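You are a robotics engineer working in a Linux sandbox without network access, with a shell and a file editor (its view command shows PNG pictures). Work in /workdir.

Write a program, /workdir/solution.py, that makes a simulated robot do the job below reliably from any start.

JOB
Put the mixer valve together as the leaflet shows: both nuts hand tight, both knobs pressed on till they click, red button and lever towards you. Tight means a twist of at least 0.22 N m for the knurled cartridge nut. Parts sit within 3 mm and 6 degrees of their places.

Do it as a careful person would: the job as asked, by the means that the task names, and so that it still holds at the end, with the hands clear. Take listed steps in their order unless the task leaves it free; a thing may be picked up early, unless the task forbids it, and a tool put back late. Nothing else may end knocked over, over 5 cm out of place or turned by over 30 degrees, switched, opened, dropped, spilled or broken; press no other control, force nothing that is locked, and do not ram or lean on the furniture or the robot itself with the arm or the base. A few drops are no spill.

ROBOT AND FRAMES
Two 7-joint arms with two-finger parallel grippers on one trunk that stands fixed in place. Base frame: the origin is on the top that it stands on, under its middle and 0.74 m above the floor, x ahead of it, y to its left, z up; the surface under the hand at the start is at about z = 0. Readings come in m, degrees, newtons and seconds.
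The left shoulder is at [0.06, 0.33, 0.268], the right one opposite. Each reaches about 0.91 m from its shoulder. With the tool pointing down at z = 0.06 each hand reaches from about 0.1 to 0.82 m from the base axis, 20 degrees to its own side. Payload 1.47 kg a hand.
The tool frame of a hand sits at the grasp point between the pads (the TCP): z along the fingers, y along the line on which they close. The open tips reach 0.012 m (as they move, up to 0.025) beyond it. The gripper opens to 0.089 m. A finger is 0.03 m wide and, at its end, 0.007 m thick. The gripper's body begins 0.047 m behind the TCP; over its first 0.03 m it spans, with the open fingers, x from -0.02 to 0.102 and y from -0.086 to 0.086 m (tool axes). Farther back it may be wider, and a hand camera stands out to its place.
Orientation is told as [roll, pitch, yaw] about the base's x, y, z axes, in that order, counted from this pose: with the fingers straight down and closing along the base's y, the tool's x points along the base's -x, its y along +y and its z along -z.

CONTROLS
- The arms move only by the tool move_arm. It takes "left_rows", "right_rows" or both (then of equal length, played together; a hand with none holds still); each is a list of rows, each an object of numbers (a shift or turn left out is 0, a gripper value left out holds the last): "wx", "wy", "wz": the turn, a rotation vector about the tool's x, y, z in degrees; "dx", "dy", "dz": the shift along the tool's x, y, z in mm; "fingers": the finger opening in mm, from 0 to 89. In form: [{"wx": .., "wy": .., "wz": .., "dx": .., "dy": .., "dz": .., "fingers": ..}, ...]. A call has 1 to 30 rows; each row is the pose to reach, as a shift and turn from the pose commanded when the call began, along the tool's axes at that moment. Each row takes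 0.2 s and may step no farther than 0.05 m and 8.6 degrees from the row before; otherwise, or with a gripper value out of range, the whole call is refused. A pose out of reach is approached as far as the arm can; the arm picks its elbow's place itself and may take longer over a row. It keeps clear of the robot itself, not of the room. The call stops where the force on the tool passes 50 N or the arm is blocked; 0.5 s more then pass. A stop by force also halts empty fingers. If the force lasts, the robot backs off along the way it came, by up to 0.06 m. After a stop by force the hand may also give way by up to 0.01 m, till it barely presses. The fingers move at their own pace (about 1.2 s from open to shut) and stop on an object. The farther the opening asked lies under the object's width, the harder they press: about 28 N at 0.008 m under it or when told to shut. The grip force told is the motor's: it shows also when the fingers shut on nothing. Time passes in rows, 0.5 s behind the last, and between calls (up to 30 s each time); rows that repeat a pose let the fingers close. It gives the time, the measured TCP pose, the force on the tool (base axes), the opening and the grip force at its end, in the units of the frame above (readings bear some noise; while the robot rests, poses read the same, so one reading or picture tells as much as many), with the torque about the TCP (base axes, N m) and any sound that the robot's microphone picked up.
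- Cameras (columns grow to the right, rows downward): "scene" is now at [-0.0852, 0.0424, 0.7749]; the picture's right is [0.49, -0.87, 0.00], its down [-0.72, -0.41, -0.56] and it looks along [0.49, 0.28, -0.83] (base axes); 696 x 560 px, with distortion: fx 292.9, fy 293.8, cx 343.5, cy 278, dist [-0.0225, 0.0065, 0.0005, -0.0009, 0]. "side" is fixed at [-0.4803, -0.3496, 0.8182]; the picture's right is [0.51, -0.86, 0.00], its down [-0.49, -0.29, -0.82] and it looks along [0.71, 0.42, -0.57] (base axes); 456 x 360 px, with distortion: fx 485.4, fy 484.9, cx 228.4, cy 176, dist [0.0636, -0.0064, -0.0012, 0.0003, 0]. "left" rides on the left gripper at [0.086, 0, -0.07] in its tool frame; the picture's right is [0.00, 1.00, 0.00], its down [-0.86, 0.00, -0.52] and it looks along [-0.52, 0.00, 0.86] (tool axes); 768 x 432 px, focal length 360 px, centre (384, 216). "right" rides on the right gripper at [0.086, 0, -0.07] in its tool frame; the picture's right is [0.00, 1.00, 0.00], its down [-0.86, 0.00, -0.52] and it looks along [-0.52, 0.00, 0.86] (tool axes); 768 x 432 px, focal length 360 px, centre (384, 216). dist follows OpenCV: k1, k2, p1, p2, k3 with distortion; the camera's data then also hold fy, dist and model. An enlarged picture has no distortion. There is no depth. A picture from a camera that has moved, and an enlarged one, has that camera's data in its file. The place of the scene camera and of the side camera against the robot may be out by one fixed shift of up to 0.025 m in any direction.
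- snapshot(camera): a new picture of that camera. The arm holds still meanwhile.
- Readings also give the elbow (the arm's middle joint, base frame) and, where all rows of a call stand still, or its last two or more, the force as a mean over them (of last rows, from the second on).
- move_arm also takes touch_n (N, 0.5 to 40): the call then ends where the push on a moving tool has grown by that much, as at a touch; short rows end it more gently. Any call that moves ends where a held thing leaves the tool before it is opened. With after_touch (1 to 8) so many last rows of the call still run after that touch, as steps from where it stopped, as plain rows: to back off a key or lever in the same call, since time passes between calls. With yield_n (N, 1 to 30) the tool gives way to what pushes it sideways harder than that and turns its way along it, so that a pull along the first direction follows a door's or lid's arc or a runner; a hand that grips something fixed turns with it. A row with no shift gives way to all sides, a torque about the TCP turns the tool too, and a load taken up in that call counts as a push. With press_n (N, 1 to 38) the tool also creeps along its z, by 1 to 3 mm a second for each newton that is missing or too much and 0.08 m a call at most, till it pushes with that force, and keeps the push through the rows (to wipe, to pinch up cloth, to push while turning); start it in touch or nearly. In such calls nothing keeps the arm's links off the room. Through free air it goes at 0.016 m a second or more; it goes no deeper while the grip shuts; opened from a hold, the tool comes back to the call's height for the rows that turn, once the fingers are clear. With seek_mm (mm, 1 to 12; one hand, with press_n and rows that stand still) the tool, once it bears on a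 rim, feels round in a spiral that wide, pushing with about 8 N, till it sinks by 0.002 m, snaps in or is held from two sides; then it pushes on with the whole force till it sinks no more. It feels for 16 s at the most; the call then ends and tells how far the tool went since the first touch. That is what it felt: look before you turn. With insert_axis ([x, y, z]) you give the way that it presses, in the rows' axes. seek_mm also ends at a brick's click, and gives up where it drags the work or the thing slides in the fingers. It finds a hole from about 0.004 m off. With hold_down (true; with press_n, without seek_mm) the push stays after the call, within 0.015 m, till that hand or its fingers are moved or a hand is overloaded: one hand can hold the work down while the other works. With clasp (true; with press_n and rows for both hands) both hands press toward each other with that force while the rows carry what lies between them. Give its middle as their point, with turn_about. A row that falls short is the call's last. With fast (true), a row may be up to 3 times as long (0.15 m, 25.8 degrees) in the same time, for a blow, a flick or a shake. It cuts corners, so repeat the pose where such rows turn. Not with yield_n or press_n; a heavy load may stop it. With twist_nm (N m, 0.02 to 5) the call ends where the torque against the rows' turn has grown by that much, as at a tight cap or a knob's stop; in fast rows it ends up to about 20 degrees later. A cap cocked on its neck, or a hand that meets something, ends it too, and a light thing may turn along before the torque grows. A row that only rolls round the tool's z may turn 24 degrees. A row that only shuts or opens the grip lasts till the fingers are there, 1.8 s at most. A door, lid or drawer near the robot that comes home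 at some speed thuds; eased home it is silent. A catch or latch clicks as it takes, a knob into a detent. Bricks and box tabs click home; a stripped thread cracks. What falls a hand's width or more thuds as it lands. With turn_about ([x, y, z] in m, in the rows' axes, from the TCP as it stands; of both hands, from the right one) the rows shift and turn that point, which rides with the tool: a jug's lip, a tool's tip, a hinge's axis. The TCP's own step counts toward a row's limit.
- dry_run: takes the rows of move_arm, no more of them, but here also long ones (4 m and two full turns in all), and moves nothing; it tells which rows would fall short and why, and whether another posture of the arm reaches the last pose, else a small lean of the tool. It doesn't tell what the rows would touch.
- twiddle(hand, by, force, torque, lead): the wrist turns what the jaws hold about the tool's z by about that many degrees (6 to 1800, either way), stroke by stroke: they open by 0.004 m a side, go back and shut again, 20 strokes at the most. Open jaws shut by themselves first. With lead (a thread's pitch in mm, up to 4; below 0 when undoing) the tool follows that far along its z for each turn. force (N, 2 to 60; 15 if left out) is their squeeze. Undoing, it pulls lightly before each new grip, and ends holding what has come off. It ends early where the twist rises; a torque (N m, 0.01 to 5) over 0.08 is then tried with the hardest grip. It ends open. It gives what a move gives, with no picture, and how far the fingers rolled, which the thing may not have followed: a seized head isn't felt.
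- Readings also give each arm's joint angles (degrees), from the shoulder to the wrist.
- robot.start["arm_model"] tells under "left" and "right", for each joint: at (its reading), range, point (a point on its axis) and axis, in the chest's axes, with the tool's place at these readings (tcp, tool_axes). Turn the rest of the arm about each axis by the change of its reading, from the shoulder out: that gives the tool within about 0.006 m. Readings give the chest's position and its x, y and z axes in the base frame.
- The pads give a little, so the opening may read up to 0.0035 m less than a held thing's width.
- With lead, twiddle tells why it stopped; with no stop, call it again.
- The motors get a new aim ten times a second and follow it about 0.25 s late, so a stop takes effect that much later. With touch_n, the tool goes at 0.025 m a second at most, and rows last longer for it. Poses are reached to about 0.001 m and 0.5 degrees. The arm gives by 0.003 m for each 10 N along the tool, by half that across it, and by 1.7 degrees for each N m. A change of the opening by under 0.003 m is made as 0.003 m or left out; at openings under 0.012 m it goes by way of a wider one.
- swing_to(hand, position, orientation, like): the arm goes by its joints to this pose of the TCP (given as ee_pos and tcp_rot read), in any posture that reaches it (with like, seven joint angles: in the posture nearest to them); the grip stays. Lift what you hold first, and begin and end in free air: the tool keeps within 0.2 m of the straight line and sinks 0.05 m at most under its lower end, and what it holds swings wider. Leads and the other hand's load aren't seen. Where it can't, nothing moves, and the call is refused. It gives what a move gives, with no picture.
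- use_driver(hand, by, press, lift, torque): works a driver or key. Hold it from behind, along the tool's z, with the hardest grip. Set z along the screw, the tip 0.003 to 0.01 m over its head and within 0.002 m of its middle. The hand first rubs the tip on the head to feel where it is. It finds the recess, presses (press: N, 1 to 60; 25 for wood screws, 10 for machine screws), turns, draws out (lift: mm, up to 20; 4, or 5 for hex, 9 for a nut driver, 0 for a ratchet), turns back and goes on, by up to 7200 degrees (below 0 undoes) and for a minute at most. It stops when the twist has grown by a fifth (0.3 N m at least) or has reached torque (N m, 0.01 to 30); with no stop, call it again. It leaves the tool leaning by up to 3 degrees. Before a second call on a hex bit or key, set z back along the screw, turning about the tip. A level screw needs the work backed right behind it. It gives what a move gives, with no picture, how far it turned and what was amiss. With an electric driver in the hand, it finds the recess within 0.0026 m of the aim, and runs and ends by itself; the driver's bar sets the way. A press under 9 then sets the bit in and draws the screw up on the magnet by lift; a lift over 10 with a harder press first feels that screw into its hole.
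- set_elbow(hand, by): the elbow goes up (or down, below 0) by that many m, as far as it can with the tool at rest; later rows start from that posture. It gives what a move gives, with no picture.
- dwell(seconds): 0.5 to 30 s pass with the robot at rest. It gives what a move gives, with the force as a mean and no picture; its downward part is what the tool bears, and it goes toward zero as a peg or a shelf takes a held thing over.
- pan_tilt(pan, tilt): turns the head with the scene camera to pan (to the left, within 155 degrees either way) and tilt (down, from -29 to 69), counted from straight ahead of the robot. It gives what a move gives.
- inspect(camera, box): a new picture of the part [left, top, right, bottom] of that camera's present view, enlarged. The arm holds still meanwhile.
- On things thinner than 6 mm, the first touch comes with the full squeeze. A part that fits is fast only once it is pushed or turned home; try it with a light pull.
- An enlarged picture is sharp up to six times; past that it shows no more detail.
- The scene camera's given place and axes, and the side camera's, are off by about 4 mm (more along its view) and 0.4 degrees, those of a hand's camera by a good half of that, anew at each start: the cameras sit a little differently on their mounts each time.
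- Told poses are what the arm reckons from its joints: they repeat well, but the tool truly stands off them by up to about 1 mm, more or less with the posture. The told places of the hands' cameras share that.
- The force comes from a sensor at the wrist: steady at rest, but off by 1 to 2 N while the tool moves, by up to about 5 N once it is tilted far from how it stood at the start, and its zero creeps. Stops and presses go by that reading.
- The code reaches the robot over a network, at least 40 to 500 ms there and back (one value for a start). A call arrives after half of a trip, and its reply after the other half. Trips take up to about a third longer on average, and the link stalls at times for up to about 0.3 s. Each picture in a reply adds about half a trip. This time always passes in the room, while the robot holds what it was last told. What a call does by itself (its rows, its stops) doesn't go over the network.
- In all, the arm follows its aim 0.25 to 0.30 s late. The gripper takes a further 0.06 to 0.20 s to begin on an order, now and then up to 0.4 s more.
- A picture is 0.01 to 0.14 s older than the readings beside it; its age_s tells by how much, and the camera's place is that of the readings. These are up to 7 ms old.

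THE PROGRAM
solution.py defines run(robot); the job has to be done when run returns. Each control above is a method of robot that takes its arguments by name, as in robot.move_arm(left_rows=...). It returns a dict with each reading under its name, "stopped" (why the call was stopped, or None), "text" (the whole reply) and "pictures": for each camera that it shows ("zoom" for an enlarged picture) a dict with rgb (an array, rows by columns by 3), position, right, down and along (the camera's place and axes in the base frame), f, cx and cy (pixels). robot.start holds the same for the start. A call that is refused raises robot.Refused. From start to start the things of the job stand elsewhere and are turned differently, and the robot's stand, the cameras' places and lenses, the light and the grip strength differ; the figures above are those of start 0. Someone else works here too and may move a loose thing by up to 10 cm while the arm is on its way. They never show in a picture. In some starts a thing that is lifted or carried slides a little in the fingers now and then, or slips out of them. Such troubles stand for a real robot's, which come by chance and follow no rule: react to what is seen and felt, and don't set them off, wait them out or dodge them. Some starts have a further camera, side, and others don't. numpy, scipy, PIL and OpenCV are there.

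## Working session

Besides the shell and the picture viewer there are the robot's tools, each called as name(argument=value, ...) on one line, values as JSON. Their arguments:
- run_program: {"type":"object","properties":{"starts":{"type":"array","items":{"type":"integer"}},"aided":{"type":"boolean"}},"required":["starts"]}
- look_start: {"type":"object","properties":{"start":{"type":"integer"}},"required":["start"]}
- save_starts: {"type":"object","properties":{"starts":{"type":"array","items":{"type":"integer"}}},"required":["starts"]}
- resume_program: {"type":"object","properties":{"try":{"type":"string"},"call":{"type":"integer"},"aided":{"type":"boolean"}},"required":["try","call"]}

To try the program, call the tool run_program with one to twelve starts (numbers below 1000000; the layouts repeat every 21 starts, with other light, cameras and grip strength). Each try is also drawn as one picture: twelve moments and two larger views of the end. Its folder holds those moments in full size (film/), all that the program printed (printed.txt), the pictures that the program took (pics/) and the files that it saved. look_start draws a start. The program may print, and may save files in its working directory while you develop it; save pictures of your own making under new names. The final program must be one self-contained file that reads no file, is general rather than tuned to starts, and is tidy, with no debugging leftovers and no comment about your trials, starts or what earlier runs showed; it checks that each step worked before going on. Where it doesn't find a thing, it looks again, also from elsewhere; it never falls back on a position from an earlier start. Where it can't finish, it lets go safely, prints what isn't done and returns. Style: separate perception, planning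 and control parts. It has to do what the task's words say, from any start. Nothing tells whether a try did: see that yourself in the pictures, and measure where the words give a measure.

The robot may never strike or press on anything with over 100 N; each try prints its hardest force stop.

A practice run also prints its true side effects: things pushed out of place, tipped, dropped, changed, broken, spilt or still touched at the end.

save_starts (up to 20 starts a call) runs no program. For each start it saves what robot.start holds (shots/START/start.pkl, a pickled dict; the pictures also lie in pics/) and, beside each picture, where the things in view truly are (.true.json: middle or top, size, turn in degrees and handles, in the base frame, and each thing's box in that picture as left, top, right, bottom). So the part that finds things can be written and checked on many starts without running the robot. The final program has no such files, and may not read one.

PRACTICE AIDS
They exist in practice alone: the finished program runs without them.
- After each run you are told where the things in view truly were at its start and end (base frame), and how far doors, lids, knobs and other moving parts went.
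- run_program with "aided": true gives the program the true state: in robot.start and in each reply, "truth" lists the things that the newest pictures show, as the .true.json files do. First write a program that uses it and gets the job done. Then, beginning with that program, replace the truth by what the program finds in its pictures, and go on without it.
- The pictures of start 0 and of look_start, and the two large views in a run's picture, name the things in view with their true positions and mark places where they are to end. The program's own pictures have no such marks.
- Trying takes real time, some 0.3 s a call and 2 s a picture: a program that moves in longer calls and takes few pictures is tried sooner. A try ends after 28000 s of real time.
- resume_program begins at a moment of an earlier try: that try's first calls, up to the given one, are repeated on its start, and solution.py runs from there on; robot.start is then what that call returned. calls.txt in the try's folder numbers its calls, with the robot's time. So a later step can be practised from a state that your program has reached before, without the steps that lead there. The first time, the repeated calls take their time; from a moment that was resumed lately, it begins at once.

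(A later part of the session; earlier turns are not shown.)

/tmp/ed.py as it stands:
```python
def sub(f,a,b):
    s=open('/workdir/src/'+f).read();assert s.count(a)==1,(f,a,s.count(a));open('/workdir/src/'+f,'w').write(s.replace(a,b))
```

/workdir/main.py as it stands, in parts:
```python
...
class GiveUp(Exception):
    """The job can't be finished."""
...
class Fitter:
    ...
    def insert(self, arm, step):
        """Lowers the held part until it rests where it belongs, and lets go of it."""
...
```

View /workdir/runs/035_start407/film.png

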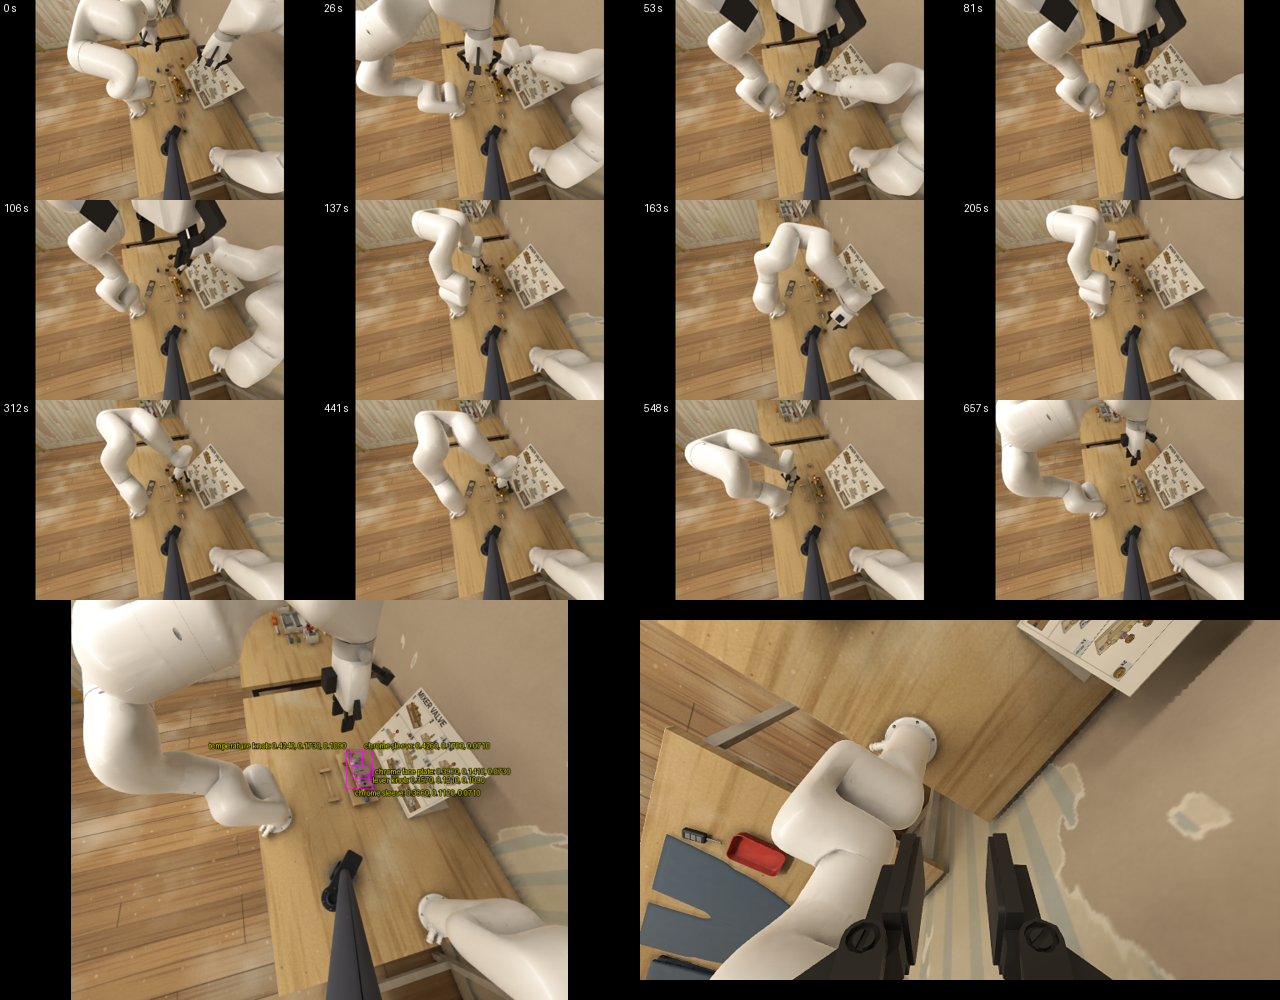

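```bash
cd /workdir; ls runs/035_start407; for d in runs/035_start4*; do echo == $d; cat $d/printed.txt; done; head -30 runs/035_start407/calls.txt | cut -c1-250; grep -n -i "twiddle\|twist\|click" runs/035_start407/calls.txt | cut -c1-300 | head -40
```

```text
calls.txt
film
film.png
pics
printed.txt
solution.py
== runs/035_start400
The mixer valve is assembled.
== runs/035_start401
The mixer valve is assembled.
== runs/035_start402
The mixer valve is assembled.
== runs/035_start403
The mixer valve is assembled.
== runs/035_start404
The mixer valve is assembled.
== runs/035_start405
The mixer valve is assembled.
== runs/035_start406
The mixer valve is assembled.
== runs/035_start407
The mixer valve is assembled.
== runs/035_start408
The mixer valve is assembled.
== runs/035_start409
The mixer valve is assembled.
== runs/035_start410
The mixer valve is assembled.
== runs/035_start411
The mixer valve is assembled.
1 0.1 s inspect
2 0.5 s inspect
3 0.8 s inspect
4 1.2 s inspect
5 1.5 s inspect
6 1.8 s inspect
7 2.2 s inspect
8 2.5 s inspect
9 2.8 s inspect
10 6.5 s swing_to
11 8.9 s swing_to
12 9.1 s snapshot
13 9.5 s inspect
14 12.8 s swing_to
15 13.0 s inspect
16 16.2 s swing_to
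17 16.5 s inspect
18 19.4 s swing_to
19 21.9 s swing_to
20 22.1 s snapshot
21 22.6 s inspect
22 25.8 s swing_to
23 26.0 s inspect
24 29.4 s swing_to
25 29.6 s inspect
26 32.6 s swing_to
27 35.1 s swing_to
28 35.5 s inspect
29 35.8 s inspect
30 36.1 s inspect
131:131 273.8 s twiddle
132:132 312.1 s twiddle
155:155 403.3 s twiddle
156:156 441.5 s twiddle
```

```bash
cd /workdir; cat src/i_job.py
```

```text
# =============================================================================
# The job: keeping track of the bench
# =============================================================================


def persist(action, tries):
    """Repeats an action until it goes without a setback, be it a failed move or a fit that can't be worked out."""
    for _ in range(tries):
        try:
            return action()
        except (Setback, ValueError, cv2.error) as setback:
            reason = setback
    raise GiveUp(reason)


def window_round(part):
    return shift(*part.middle[:2]), 165, 165


def within(window, points):
    return (abs(apply(inv(window[0]), points)[..., :2]) < np.array(window[1:]) - 10).all(-1)


class Lookout:
    """Uses the cameras to learn where things are, and moves the arms for that."""

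    def __init__(self, robot):
        self.robot = robot
        self.arms = [Arm(robot, "left"), Arm(robot, "right")]
        self.world = World(self.arms, *self.find_station())
        self.wanted = [step.kind for step in STEPS]
        self.astray = set()  # kinds of which a part may lie in any stance
        self.phantoms = []  # parts that turned out not to be there
        self.spots = self.chances = None  # places on the bench, and how likely a missing part is at each

    # -- moving about ---------------------------------------------------------

    def travel(self, approach):
        """Brings an arm to the top of an approach; the other one steps aside."""
        if approach is None:
            raise Setback("no arm can get there")
        routes = plan_travel(self.world, approach)
        if routes is None:
            approach.arm.shunned.append(approach.angles)
            raise Setback("there is no free way")
        self.world.other(approach.arm).follow(routes[0])
        approach.arm.follow(routes[1])
        return approach.arm

    def park(self, arm, merit):
        for rest in rests(self.world, arm, merit)[:4]:
            route = plan_route(self.world, arm, rest, 25)
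            if route is not None:
                return arm.follow(route)

    # -- the fixed cameras ----------------------------------------------------

    def mosaic(self, camera):
        """A fixed camera's whole view, from nine enlarged parts."""
        extent = as_view(self.robot.start["pictures"][camera]).extent
        corners = [np.array([column, row]) * extent * 0.325 for row in range(3) for column in range(3)]
        boxes = [np.r_[corner, corner + 0.35 * extent].astype(int).tolist() for corner in corners]
        tiles = [as_view(self.robot.inspect(camera=camera, box=box)["pictures"]["zoom"]) for box in boxes]
        view = stitch(tiles, tiles[4].focal)
        view.wood = wood_tones(view, level_grid(shift(230), 150, 250, 5))
        return view

    def wide_views(self):
        yield self.mosaic("scene")
        if "side" in self.robot.start["pictures"]:
            yield self.mosaic("side")
        pan, tilt = self.robot.start["head pan, tilt"]
        for aside in (-35, 35, 0):
            self.robot.pan_tilt(pan=pan + aside, tilt=tilt)
            for arm in self.arms:
                arm.glide(turn(z=-4 * arm.kin.side) @ shift(z=30) @ arm.pose, touch_n=8)
            yield self.mosaic("scene")

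    def find_station(self):
        """The poses of the valve, the leaflet and the wall."""
        for view in self.wide_views():
            score, valve = find_valve(view)
            if score > SURE:
                score, leaflet = find_leaflet(view, valve)
                if score > LIKELY:
                    return valve, leaflet, find_wall(view, valve, leaflet)
        raise GiveUp("I can't see the valve and its leaflet")

    def overview(self):
        """Looks over the whole bench with the scene camera, past the arms."""
        eye = place(camera_pose(self.robot.start["pictures"]["scene"]))
        shares = self.chances / self.chances.sum()
        for arm in self.arms:
            self.park(arm, lambda stack: np.array([-900 * shares @ behind_balls(eye, self.spots, b) for b in stack]))
        view = align_to_valve(self.mosaic("scene"), self.world.valve)
        score, leaflet = find_leaflet(view, self.world.valve)
        if score > SURE:
            self.world.leaflet = leaflet
        self.observe(view, self.bench())

    # -- the hands' cameras ---------------------------------------------------

    def calibrate(self, arm):
        """Measures the empty valve from three sides, which also tells how the hand's camera sits."""
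        world, views = self.world, []
        for wrist in sorted([-110, 0, 110], reverse=arm.angles[6] > 0):
            self.travel(plan_valve_view(world, arm, wrist))
            if not views:
                view = arm.look()
                arm.lens.wood = view.wood = wood_tones(view, level_grid(world.valve, 300, 200, 5))
                score, valve = find_valve_closely(view, world.valve)
                if score < 0.28:
                    raise Setback("the valve isn't where it seemed to be")
            views.append(arm.look(apply(valve, [0, 0, 60]), 52 + 38 * abs(arm.pose[:3, 0] @ valve[:3, 0])))
        error, valve = fit_mount(views, valve)
        if np.median([score_of(view.posed(view.pose @ error), VALVE_TOP, valve) for view in views]) < LIKELY:
            raise Setback("the pictures of the valve don't agree")
        arm.mount, arm.valve = arm.mount @ error, valve
        correction = valve @ inv(world.valve)
        world.valve, world.leaflet, world.wall = valve, correction @ world.leaflet, correction @ world.wall

    def prepare(self):
        for arm in self.arms:
            persist(lambda: self.calibrate(arm), 4)
        spots = level_grid(self.world.valve @ shift(y=-40), 625, 400, 25, 10).reshape(-1, 3)
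        self.spots = spots[room_round(np.c_[spots, np.zeros(len(spots))], self.world.fixtures()) > 5]
        self.chances = np.exp(-(norm(self.spots - place(self.world.valve), axis=1) / 450) ** 4)
        persist(self.overview, 3)

    def bench(self):
        """The window in which parts are looked for: its middle and its half sides."""
        return (self.world.valve @ shift(y=-50), *((640, 410) if self.astray else (510, 345)))

    def observe(self, view, window, expected=()):
        """Brings the list of loose parts up to date within a window, where some may be expected."""
        def visible(points):
            near_enough = norm(points - view.eye, axis=-1) < view.focal / 0.5
            return view.covers(view.project(points)) & near_enough & world.visible(view.eye, points)

        def in_sight(part):
            return visible(apply(part.pose, part.kind.body.corners)).mean()

        def credible(found):
            for part, phantom in itertools.product(found, self.phantoms):
                if part.kind is phantom.kind and norm(part.middle - phantom.middle) < 30:
                    part.score *= 0.87
            return [part for part in found if part.score > LIKELY and in_sight(part) > 0.5]

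        world, grid, screens = self.world, level_grid(*window, 3), self.world.screens()
        kinds = [kind for kind in KINDS if kind in self.wanted]
        seen = credible([part for kind in kinds for part in find_standing(view, kind, grid, visible)])
        for kind in [kind for kind in kinds if kind in self.astray]:
            others = [p for p in best_apart(seen + world.loose, self.wanted) if p.kind is not kind]
            bare = partial(world.bare, view.eye, parts=[p for p in others if p.score > CONVINCING])
            hints = [np.r_[p.middle[:2], p.bottom * (p.bottom > 30)] for p in expected if p.kind is kind]
            for part in find_strays(view, kind, grid, visible, bare, screens, hints):
                seen += credible([part])
                convincing = [p for p in seen if p.kind is kind and p.score > CONVINCING]
                if len(best_apart(convincing, self.wanted)) == self.wanted.count(kind):
                    break
        for part in world.loose:
            if within(window, part.middle) and in_sight(part) > 0.6:
                if part.score > TRUSTED and not any(overlap(part, other) for other in seen):
                    self.suspect(part.middle, 110)
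                part.score *= 0.62 if in_sight(part) > 0.95 else 0.85
        world.loose = best_apart([part for part in world.loose + seen if part.score > LIKELY], self.wanted)
        self.chances[within(window, self.spots) & visible(self.spots)] *= 0.15

    def examine(self, arm, part):
        """Looks closely at a part under the hand; gives it anew, or None if it isn't there."""
        world, kind = self.world, part.kind
        world.loose = [other for other in world.loose if other is not part]
        self.observe(arm.look(), window_round(part), [part])
        guesses = [other for other in world.loose if other.kind is kind and norm(other.middle - part.middle) < 30]
        world.loose = [other for other in world.loose if other not in guesses]
        if kind in self.astray or all(guess.score < part.score for guess in guesses):
            guesses.append(part)
        neighbours = [other.shape for other in world.loose if apart(other.pose, part.pose) < 120]
        screens = world.screens() + world.trunk() + neighbours
        view = arm.look(guesses[0].middle, kind.body.size + (22 if kind in self.astray else 8))
        fits = {guess: refind(view, guess, screens) for guess in guesses}
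        fit = max(fits.values(), key=lambda fit: evidence(view, *fit.shape, fit.score, screens))
        if kind in self.astray and fit.score <= SURE and part.score > CONVINCING and fits[part].score > FAINT:
            fit = replace(fits[part], score=TRUSTED)
        if fit.score > SURE:
            world.loose = [other for other in world.loose if not overlap(other, fit)] + [fit]
            return fit
        self.refute(part)
        return None

    def inspect_seat(self, arm, step):
        """The step's part on or over its seat, or None; where it doesn't look right, it looks from other sides."""
        world, kind = self.world, step.kind
        home, eyes, fits = Part(kind, step.seat(world.valve)), [], []
        for _ in range(3):
            arm = arm or self.travel(plan_part_view(world, home, eyes))
            seat = step.seat(arm.valve)
            view = arm.look(apply(seat, kind.body.middle) + 8 * UP, kind.body.size + 18)
            fits.append(find_on_seat(view, kind, seat, step.entry - 12, world.screens(arm.valve)))
            fits[-1].pose = world.valve @ inv(arm.valve) @ fits[-1].pose
            if fits[-1].score > 0.65 and step.holds(world.valve, fits[-1]):
                break
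            arm, eyes = None, eyes + [view.eye]
        world.loose = [part for part in world.loose if part.kind is not kind or apart(part.pose, home.pose) > 20]
        fit = max(fits, key=lambda fit: fit.score + 0.1 * step.holds(world.valve, fit))
        if fit.score < 0.6:
            return None
        world.loose.append(fit)
        return fit

    def refute(self, part):
        """Notes that a part isn't where it seemed to be."""
        self.world.loose = [other for other in self.world.loose if other is not part]
        self.phantoms.append(part)
        if part.score > TRUSTED:
            self.suspect(part.middle, 110)

    def suspect(self, point, spread):
        """Notes that a part has gone missing near a point."""
        distance = norm((self.spots - point)[:, :2], axis=1) / spread
        self.chances = np.maximum(self.chances, 0.01) + np.exp(-distance ** 2) + 0.15 * np.exp(-distance / 1.5)

    def search(self):
        """Takes one more look at where a missing part is likeliest to be."""
        arm = self.travel(plan_search_view(self.world, self.spots, self.chances * within(self.bench(), self.spots)))
        self.observe(arm.look(), self.bench())

    def known(self, kind):
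        return [part for part in self.world.loose if part.kind is kind]


# =============================================================================
# The job: handling the parts
# =============================================================================

TOUCH = 4.0  # N


class Handler:
    """Finds parts, takes them, and sets them down to turn them over or to make room."""

    def __init__(self, lookout):
        self.lookout, self.world = lookout, lookout.world
        self.looks = 0  # spent on searching since a part was last taken

    def grasp(self, approach, part):
        """Goes down an approach, closes on the part and lifts it."""
        arm, kind = approach.arm, part.kind
        arm.grip(approach.opening)
        if arm.glide(approach.low @ shift(z=-45), touch_n=TOUCH) and arm.glide(approach.low, 4, touch_n=TOUCH):
            arm.grip(0)
            if abs(arm.opening - approach.width) < 2.5:
                hold = inv(arm.pose) @ squared(part)
                arm.load, arm.span = Part(kind, shift(y=-apply(hold, kind.core.middle)[1]) @ hold), arm.opening
                self.world.loose.remove(part)
            else:
                arm.grip(approach.opening)
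        elif not arm.stopped:
            arm.shunned.append(approach.angles)
            arm.glide(approach.high, 15)
            raise Setback(f"the {arm.hand} hand falls short of the {kind.name}")
        if arm.load and (tilt_of(arm.pose) < 170 or part.bottom > 30):
            arm.glide(shift(z=20 if part.bottom < 30 else max(20, HOVER - part.bottom)) @ arm.pose, 8)
        if not arm.load or part.bottom < 30:
            arm.glide(approach.low @ shift(z=-BACK_OFF), 15)
        if not arm.load:
            self.world.misses.append(approach.low)
            self.lookout.refute(part)
            self.lookout.observe(arm.look(), window_round(part))
            raise Setback(f"the fingers missed the {kind.name}")

    def take(self, part, seat):
        """Looks at a part closely and takes it; gives the approach, or None if that didn't come about."""
        world, kind = self.world, part.kind
        approach = None if kind in self.lookout.astray else plan_grasp(world, part, seat)
        for looks in range(5):
            if approach:
                approach.arm.grip(approach.opening)
            arm = self.lookout.travel(approach or plan_part_view(world, part))
            part = self.lookout.examine(arm, part)
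            if part is None:
                return None
            approach = looks > 1 and plan_grasp(world, part, seat, arms=[arm]) or plan_grasp(world, part, seat)
            if approach is None:
                return self.make_room(part)
            if approach.arm is arm and approach.at_hand:
                self.grasp(approach, part)
                return approach
        approach.arm.shunned.append(approach.angles)
        raise Setback(f"the {kind.name} can't be reached")

    def make_room(self, part):
        """Moves away the neighbour that keeps the fingers from a part."""
        for other in sorted(self.world.loose, key=lambda p: norm(p.middle - part.middle))[1:4]:
            if plan_grasp(self.world, part, None, [other]) and plan_grasp(self.world, other, None):
                return self.move_aside(other, [part.middle])
        self.lookout.refute(part)
        raise Setback(f"the {part.kind.name} can't be reached")

    def move_aside(self, part, shunned):
        approach = self.take(part, None)
        if approach:
            self.set_down(approach.arm, shunned)

    def uncover(self, plate, anyway):
        """Moves the face plate away if a close look shows it to lie on something, which may be a missing part."""
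        plate = self.lookout.examine(self.lookout.travel(plan_part_view(self.world, plate)), plate)
        if plate and (anyway or self.world.is_propped(plate)):
            try:
                self.move_aside(plate, [plate.middle])
            finally:
                self.lookout.suspect(plate.middle, 80)

    def set_down(self, arm, shunned=()):
        """Sets the held part on a free spot, as near upright as the grip allows."""
        shunned = list(shunned)
        for _ in range(3):
            self.measure_load(arm)
            approach = plan_set_down(self.world, arm, shunned)
            self.lookout.travel(approach)
            planned = arm.load.pose
            self.measure_load(arm)
            low = approach.low @ planned @ inv(arm.load.pose)
            if arm.glide(shift(z=15) @ low, touch_n=TOUCH):
                arm.glide(shift(z=-10) @ low, 1.5, touch_n=TOUCH)
            part = arm.held()
            if part.bottom < 7:
                arm.let_go(arm.span + SPARE)
                self.world.loose.append(settled(part))
                if tilt_of(part.pose) > 10 or tilt_of(arm.pose) < 170:
                    self.lookout.astray.add(part.kind)
                arm.glide(arm.pose @ shift(z=-BACK_OFF), 10)
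                return
            arm.glide(approach.high)
            shunned.append(part.middle)
        raise Setback(f"there is no free spot for the {arm.load.kind.name}")

    def put_away(self, arm):
        """Gets rid of the held part: on a free spot, or else on what is under the hand."""
        try:
            self.set_down(arm)
        except Setback:
            if arm.load:
                arm.glide(shift(z=-arm.held().bottom - 5) @ arm.pose, 8, touch_n=TOUCH)
                arm.let_go(arm.span + SPARE)
                arm.glide(shift(z=BACK_OFF) @ arm.pose, 12)

    def measure_load(self, arm):
        part = arm.held()
        view = arm.look(part.middle, part.kind.body.size + 10)
        fit = find_in_hand(view, part, arm.pose, arm.opening)
        if fit.score > 0.35:
            arm.load = Part(part.kind, inv(arm.pose) @ fit.pose)

    def find(self, kind):
        """A loose part of a kind. The longer it has to look for one, the weaker a match it follows up."""
        lookout = self.lookout
        for doubt in itertools.count():
            part = max(lookout.known(kind), key=lambda p: p.score + (p.bottom > 30 and p.score > TRUSTED), default=None)
            if part and part.score > TRUSTED - 0.07 * doubt:
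                return part
            self.looks += 1
            if self.looks > 36:
                raise GiveUp(f"I can't find the {kind.name}")
            if self.looks > 5:
                lookout.astray.add(kind)
            if self.looks % 7 == 3 and self.looks > 7:
                lookout.phantoms.clear()
            for plate in lookout.known(PLATE) if kind is not PLATE else ():
                if self.looks in (16, 28) or self.looks % 4 == 0 and self.world.is_propped(plate):
                    self.uncover(plate, anyway=self.looks in (16, 28))
            if self.looks % 7 == 3:
                lookout.overview()
            else:
                lookout.search()

    def fetch(self, kind, seat):
        """Gives an arm that holds a part in a grip that suits its seat."""
        for _ in range(10):
            for arm in self.world.arms:
                if arm.load:
                    self.set_down(arm)
            approach = self.take(self.find(kind), seat)
            if approach and not approach.detours:
                self.looks = 0
                return approach.arm
        raise Setback(f"I can't get hold of the {kind.name}")


# =============================================================================
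# The job: the leaflet's steps
# =============================================================================


@dataclass
class Step:
    name: str
    kind: Kind
    along: float  # where on the valve
    foot: float  # height of the part's foot when it is home
    rest: float  # ... when it is merely put on
    entry: float  # ... when it may first touch
    push: float = 5.0  # the force that puts it on, in N

    def seat(self, valve, foot=None):
        return valve @ shift(self.along, 0, self.foot if foot is None else foot)

    def holds(self, valve, part, foot=None):
        """Whether a part sits straight on the seat, no higher than it rests there or than a given height."""
        off = inv(self.seat(valve, self.rest if foot is None else foot)) @ squared(part)
        straight = tilt_of(off) < 4.5 and (part.kind.turns == 1 or abs(yaw_of(off)) < 4)
        return part.kind is self.kind and straight and norm(off[:2, 3]) < 3.2 and off[2, 3] < 3


STEPS = (Step("white cartridge into the hot bore", WHITE, -BORE_X, 48, 48, 73, 14),
         Step("blue cartridge into the cold bore", FLOW, BORE_X, 48, 48, 73, 14),
         Step("nut on the hot side", NUTS, -BORE_X, 66, 70.3, 84),
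         Step("nut on the cold side", NUTS, BORE_X, 66, 70.3, 84),
         Step("stop ring on the white cartridge", RING, -BORE_X, 82, 82, 91),
         Step("sleeve on the hot side", SLEEVES, -BORE_X, 48, 48, 83),
         Step("sleeve on the cold side", SLEEVES, BORE_X, 48, 48, 83),
         Step("face plate", PLATE, 0, 68, 68, 93),
         Step("temperature knob", KNOB, -BORE_X, 94, 95, 111, 10),
         Step("lever knob", LEVER, BORE_X, 94, 95, 111, 10))
NUT_PITCH = 1.5
NUT_TORQUE = 0.35  # N m; well above the 0.22 that counts as tight
GIVE = 0.7  # how far the arm yields, in mm for each N


class Fitter:
    """Fits the parts to the valve."""

    def __init__(self, lookout):
        self.lookout, self.world, self.handler = lookout, lookout.world, Handler(lookout)
        self.dropped = None  # a part that fell and hasn't been looked for yet

    def aim(self, arm, step, foot):
        """The tool pose that puts the held part upright over its seat, with its foot at a height."""
        seat = step.seat(arm.valve, foot)
        if step.kind.turns == 1:
            seat = seat @ turn(z=yaw_of(inv(seat) @ arm.held().pose))
        return seat @ inv(arm.load.pose)

    def push(self, arm, step, pose):
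        return arm.glide(shift(z=-4 - GIVE * step.push) @ pose, 2, touch_n=step.push)

    def insert(self, arm, step):
        """Lowers the held part until it rests where it belongs, and lets go of it."""
        self.lookout.travel(plan_placing(self.world, arm, step.kind, arm.load.pose, step.seat(arm.valve)))
        for attempt in range(4):
            self.handler.measure_load(arm)
            arm.glide(self.aim(arm, step, HOVER - 12), 8)
            if arm.glide(self.aim(arm, step, step.entry + 3), 5, touch_n=TOUCH):
                self.push(arm, step, self.aim(arm, step, step.rest))
            if attempt and arm.held().bottom > step.rest + 2:
                arm.play([{"dz": 0.0}] * 3, press_n=8, seek_mm=2 + attempt)
                self.push(arm, step, shift(z=step.rest - arm.held().bottom) @ arm.pose)
            foot = arm.held().bottom
            above = shift(z=HOVER - foot) @ arm.pose
            if foot < step.rest + min(2 + attempt, 4) or not arm.glide(above, 5, touch_n=25):  # home, or stuck fast
                arm.let_go(step.kind.width + 9)
                arm.glide(above, 12)
                return
        arm.failures += 1
        raise Setback(f"the {step.kind.name} doesn't go on")

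    def reach(self, part, tool, opening):
        """Brings a hand over a part on the valve; gives its approach to a tool pose in the valve's frame."""
        approach = plan_fastening(self.world, part, tool, opening)
        if approach:
            approach.arm.grip(opening)
        self.lookout.travel(approach)
        return approach

    def screw(self, step, nut):
        """Turns the nut down until it is tight; gives the arm. A nut that binds early is taken off again."""
        approach = self.reach(nut, step.seat(shift(), nut.bottom) @ top_grip(NUTS, 0), NUTS.width + SPARE)
        arm, turned_by, tight = approach.arm, 0.0, False
        if arm.glide(approach.low, 5, touch_n=TOUCH):
            while not tight and turned_by < 2000:
                angle, tight = arm.twiddle(720, NUT_PITCH, NUT_TORQUE)
                turned_by += max(angle, 90)
        early = tight and turned_by < 0.4 * 360 * (nut.bottom - step.foot - 1) / NUT_PITCH
        if early:
            arm.twiddle(-turned_by - 360, -NUT_PITCH, 2 * NUT_TORQUE)
        arm.grip(NUTS.width + SPARE)
        arm.glide(shift(z=HOVER - step.foot) @ arm.pose, 12)
        if early or not tight:
            raise Setback("the nut doesn't run down")
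        return arm

    def press(self, step, knob):
        """Presses on the knob's top with shut fingers, clear of its button, until it clicks; gives the arm."""
        top = step.seat(shift()) @ shift(0, 6, BARE_KNOB.high[2] + finger_reach(0)) @ DOWN
        approach = self.reach(knob, top, 0)
        arm = approach.arm
        arm.glide(shift(z=6) @ approach.low, 8, touch_n=TOUCH)
        for force in (24, 30, 36):
            if not any(a.clicked for a in self.world.arms):
                arm.glide(shift(z=-10 - GIVE * force) @ approach.low, 3, touch_n=force)
        home = any(a.clicked for a in self.world.arms) or arm.pose[2, 3] < approach.low[2, 3] + 1
        arm.glide(approach.high, 12)
        arm.grip(step.kind.width + SPARE)
        if not home:
            raise Setback(f"the {step.kind.name} doesn't click")
        return arm

    def track_down(self, step):
        """Looks for a part that fell: on the seats under it, then round about."""
        lookout, part = self.lookout, self.dropped
        lookout.astray.add(part.kind)
        for arm in self.world.arms:
            arm.grip(70)
        for other in STEPS:
            if part.kind is step.kind is other.kind and other not in STEPS[:STEPS.index(step)] \
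                    and apart(part.pose, other.seat(self.world.valve)) < 40:
                lookout.inspect_seat(None, other)
        self.dropped = None
        lookout.suspect(part.middle, 110)
        for _ in range(3):
            if len(lookout.known(part.kind)) < lookout.wanted.count(part.kind):
                lookout.search()

    def fit(self, step):
        """One attempt at a step, from whatever state the last one left."""
        lookout, valve = self.lookout, self.world.valve
        if self.dropped:
            self.track_down(step)
        part = next((part for part in lookout.known(step.kind) if step.holds(valve, part)), None)
        if part is None:
            arm = self.handler.fetch(step.kind, step.seat(valve))
            for each in self.world.arms:
                each.clicked = False
            self.insert(arm, step)
            part = self.confirm(arm, step, step.rest)
        if step.kind is NUTS:
            part = self.confirm(self.screw(step, part), step, step.foot)
        elif step.kind in (KNOB, LEVER):
            part = self.confirm(self.press(step, part), step, step.foot)
        self.world.loose.remove(part)
        self.world.mounted.append(Part(step.kind, step.seat(valve)))
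        lookout.wanted.remove(step.kind)

    def confirm(self, arm, step, foot):
        """The step's part, seen to sit on its seat with its foot at a height."""
        part = self.lookout.inspect_seat(arm, step)
        if part is None:
            self.dropped = Part(step.kind, step.seat(self.world.valve))
        if part is None or not step.holds(self.world.valve, part, foot):
            self.lookout.astray.add(step.kind)
            raise Setback(f"the {step.kind.name} isn't home")
        return part

    def carry_out(self, step):
        def attempt():
            try:
                self.fit(step)
            except Slipped as slip:
                self.dropped = slip.part
                raise

        persist(attempt, 15)
        self.world.misses.clear()
        for arm in self.world.arms:
            arm.shunned.clear()

    def withdraw(self):
        """Puts down what the hands still hold, and takes them clear of the valve."""
        valve = np.array([[*apply(self.world.valve, [0, 0, 60]), 140]])

        def attempt():
            for arm in self.world.arms:
                if arm.load:
                    self.handler.put_away(arm)
                self.lookout.park(arm, lambda balls: np.minimum(ball_gaps(balls, valve), 120))

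        persist(attempt, 4)


def run(robot):
    left, fitter = list(STEPS), None
    try:
        lookout = Lookout(robot)
        lookout.prepare()
        fitter = Fitter(lookout)
        while left:
            fitter.carry_out(left[0])
            left.pop(0)
    except (GiveUp, Setback) as reason:
        print(f"Stopped: {reason}. Not done: {', '.join(step.name for step in left)}.")
    try:
        if fitter:
            fitter.withdraw()
    except GiveUp as reason:
        print(f"The hands may not be clear: {reason}.")
    if not left:
        print("The mixer valve is assembled.")
```

```bash
cd /workdir; grep -h -i "twiddle" runs/034_start25*/log.txt | cut -c1-420 | head -12; sed -n 1,80p tools/build.py
```

```text
import sys;sys.path.insert(0,'/workdir/tools')
import dev
extra=open(sys.argv[1]).read() if len(sys.argv)>1 else 'EXTRA=None\n'
open('/workdir/solution.py','w').write('SOURCE='+repr(dev.src)+'\n'+extra+open('/workdir/tools/wrap.py').read())
```

```bash
cd /workdir; cat src/h_arm.py; ls runs/034_start250; cat tools/lg.py; python3 tools/lg.py 034_start250 -m 2>/dev/null | grep -i "twid\|twist" | cut -c1-500 | head
```

```text
# =============================================================================
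# Control: one arm with its camera
# =============================================================================

ROW_KEYS = ("dx", "dy", "dz", "wx", "wy", "wz")


class Setback(Exception):
    """A step went wrong and can be tried again."""


class Slipped(Setback):
    """The held part has left the fingers."""

    def __init__(self, part):
        super().__init__(f"the {part.kind.name} slipped from the fingers")
        self.part = part


class GiveUp(Exception):
    """The job can't be finished."""


def camera_pose(picture):
    return frame(picture["right"], picture["down"], picture["along"], 1000 * np.array(picture["position"]))


def as_view(picture, wood=None):
    return View(picture["rgb"], camera_pose(picture), picture["f"], (picture["cx"], picture["cy"]), wood)


class Arm:
    def __init__(self, robot, hand):
        self.robot, self.hand = robot, hand
        self.kin = Kinematics(robot.start, hand)
        self.load = None  # the held part, with its pose in the tool frame
        self.span = 0.0  # its width between the pads
        self.valve = None  # the valve's pose as this arm reckons it
        self.shunned = []  # postures that it couldn't get to
        self.failures = 0  # how often it couldn't put a part on
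        self.clicked = False
        self.read(robot.start)
        self.lens = as_view(robot.start["pictures"][hand])
        self.mount = inv(self.pose) @ self.lens.pose

    # -- state ----------------------------------------------------------------

    def read(self, reply):
        self.pose = shift(*1000 * np.array(reply[f"{self.hand}_ee_pos"]))
        self.pose[:3, :3] = Rotation.from_euler("xyz", reply[f"{self.hand}_tcp_rot"], degrees=True).as_matrix()
        self.pose = self.pose @ DOWN
        self.angles = np.array(reply[f"{self.hand}_joint angles"], float)
        self.opening = 1000 * reply[f"{self.hand}_width"]
        self.stopped = reply["stopped"] or ""
        self.clicked |= any(sound in str(reply.get("heard")) for sound in ("snap", "click"))
        if self.load and (self.opening < self.span - 5 or "left the tool" in self.stopped):
            part, self.load = self.held(), None
            raise Slipped(part)

    def misgivings(self, angles):
        """How near each posture is to each shunned one, from 0 to 1."""
        return np.exp(-cdist(angles * JOINT_COSTS, np.reshape(self.shunned, (-1, 7)) * JOINT_COSTS) / 40)

    def shuns(self, angles):
        return (self.misgivings(angles)[:, -3:] > 0.75).any(1)

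    def tool_balls(self):
        return np.vstack([hand_balls(self.opening)] + ([part_balls(self.load)] if self.load else []))

    def balls(self):
        return self.kin.balls(self.angles, self.tool_balls())[0]

    def held(self):
        """The held part in the base frame."""
        return Part(self.load.kind, self.pose @ self.load.pose)

    # -- camera ---------------------------------------------------------------

    def frames(self, camera, points):
        """Which points the camera would have in its picture from a pose."""
        return self.lens.covers(self.lens.posed(camera).project(points), 25)

    def look(self, point=None, radius=0.0):
        """A picture of the whole view, or an enlarged one round a point."""
        if point is None:
            picture = self.robot.snapshot(camera=self.hand)["pictures"][self.hand]
        else:
            lens = self.lens.posed(self.pose @ self.mount)
            half = lens.extent * np.clip(radius * lens.density(point) / lens.extent[1], 1 / 12, 1 / 2)
            middle = np.clip(lens.project(point), half, lens.extent - half)
            box = np.round(np.r_[middle - half, middle + half]).astype(int).tolist()
            picture = self.robot.inspect(camera=self.hand, box=box)["pictures"]["zoom"]
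        return as_view(picture, self.lens.wood).posed(self.pose @ self.mount)

    # -- motion ---------------------------------------------------------------

    def play(self, rows, **options):
        try:
            self.read(self.robot.move_arm(**{f"{self.hand}_rows": rows}, **options))
        except self.robot.Refused as refusal:
            raise Setback(f"the {self.hand} arm can't make that move: {refusal}")

    def play_poses(self, poses, **options):
        """Goes through some poses; tells whether it got to the last."""
        self.play([dict(zip(ROW_KEYS, as_six(inv(self.pose) @ pose).tolist())) for pose in poses], **options)
        return self.arrived(poses[-1])

    def arrived(self, pose):
        return not self.stopped and norm(place(self.pose - pose)) < 4

    def glide(self, pose, step=25.0, **options):
        """Goes straight to a pose, `step` mm a row; tells whether it got there."""
        six = as_six(inv(self.pose) @ pose)
        count = int(np.clip(np.ceil(max(norm(six[:3]) / step, norm(six[3:]) / 6)), 1, 30))
        return self.play_poses([self.pose @ nudge(six * k / count) for k in range(1, count + 1)], **options)

    def grip(self, opening):
        self.play([{"fingers": float(opening)}])

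    def let_go(self, opening):
        self.load = None
        self.grip(opening)

    def swing(self, angles):
        """Goes to a posture by the joints; where that is refused, as next to the other arm, by short rows."""
        pose = self.kin.poses(angles)[0]
        orientation = Rotation.from_matrix((pose @ inv(DOWN))[:3, :3]).as_euler("xyz", degrees=True)
        try:
            self.read(self.robot.swing_to(hand=self.hand, position=(place(pose) / 1000).tolist(),
                                          orientation=orientation.tolist(), like=angles.tolist()))
        except self.robot.Refused:
            way = self.kin.poses(np.linspace(self.angles, angles, 3 + int(abs(angles - self.angles).sum() / 4))[1:])
            for first in range(0, len(way), 10):
                if not self.play_poses(way[first:first + 10]):
                    break
        if not self.arrived(pose) or abs(self.angles - angles).max() > 2 * AT_HAND:
            self.shunned.append(angles)
            raise Setback(f"the {self.hand} arm can't go that way")

    def follow(self, route):
        for one, other in zip(route, route[1:]):
            if abs(other - one).max() > 0.2:
                for stop in swings(self.kin, one, other):
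                    self.swing(stop)

    def twiddle(self, by, lead, torque):
        """Turns what is between the jaws; tells how far, and whether the twist rose to the torque."""
        reply = self.robot.twiddle(hand=self.hand, by=by, force=25, torque=torque, lead=lead)
        self.read(reply)
        return abs(reply["fingers rolled"]), "rose to the torque" in self.stopped
calls.txt
film
film.png
log.txt
pics
printed.txt
rec.pkl
solution.py
import sys,re
# lg.py RUN [from to] [-m]   compact log; -m shows moves
a=[x for x in sys.argv[1:] if x[0]!='-'];mv='-m' in sys.argv;ob='-o' in sys.argv
import glob
f=glob.glob('/workdir/runs/'+a[0]+'/log.txt')[0];lo,hi=(float(a[1]),float(a[2])) if len(a)>1 else (0,1e9)
for l in open(f):
    try: t=float(l[:6])
    except: print(l.rstrip());continue
    if not lo<=t<=hi: continue
    l=re.sub(r'\["(left|right) joints allow[^"]*"\]','',l.rstrip());l=re.sub(r' +',' ',l).replace(', ',',').replace('np.float64','')
    l=re.sub(r'stopped in row (\d+) \((left|right) hand\): the force on the tool changed[^\[]*',r'TOUCH@\1 ',l).replace("'","").replace('touch_n','t')
    ismove=re.search(r'#\d+ (move_|swing|twidd|dwell)',l)
    if ismove and not mv and 'twidd' not in l and 'stopped' not in l and 'heard' not in l: continue
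    if ' observe ' in l and not ob: continue
    print(l[:330 if ' observe ' not in l else 700])
 177.2 #94 twidd r {by: 720,force: 25,torque: 0.35,lead: 1.5} -> [426.0,171.0,97.1] [0.1,-0.5,179.5] q [49,37,6,87,-4,57,56] F [-0.2,0.4,-0.2] Mz 0.01 w 53.0 [fingers rolled: 720.0,strokes: 6]
 230.1 #95 twidd r {by: 720,force: 25,torque: 0.35,lead: 1.5} -> [425.6,171.0,94.3] [-0.2,-0.9,-170.6] q [47,38,9,87,-6,57,48] F [-0.2,0.4,0.0] Mz 0.02 w 52.6 the twist at the wrist rose to the torque asked for [fingers rolled: 433.0,strokes: 7]
 321.9 #121 twidd l {by: 720,force: 25,torque: 0.35,lead: 1.5} -> [366.3,111.4,96.4] [0.0,-0.2,15.0] q [28,-5,8,147,1,38,-130] F [0.5,0.0,-0.8] Mz -0.02 w 53.8 [fingers rolled: 720.0,strokes: 5]
 373.9 #122 twidd l {by: 720,force: 25,torque: 0.35,lead: 1.5} -> [366.7,112.1,94.4] [0.0,0.3,63.8] q [24,-5,12,147,2,38,-82] F [0.6,0.0,-0.8] Mz -0.03 w 53.4 the twist at the wrist rose to the torque asked for [fingers rolled: 547.0,strokes: 5]
```

```bash
cd /workdir; python3 - <<'E'
import sys
sys.path.insert(0,'/tmp')
from ed import sub
sub('i_job.py','''            reason = setback
    raise GiveUp(reason)''','''            reason = setback
            print(f"Setback: {reason}.")
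    raise GiveUp(reason)''')
E
cp solution.py /tmp/solution_035.py
python3 tools/build.py; cp main.py solution.py; diff /tmp/solution_035.py solution.py; python3 -m pyflakes solution.py 2>&1 | head
```

```text
1977a1978
>             print(f"Setback: {reason}.")
python3.13: No module named pyflakes
```

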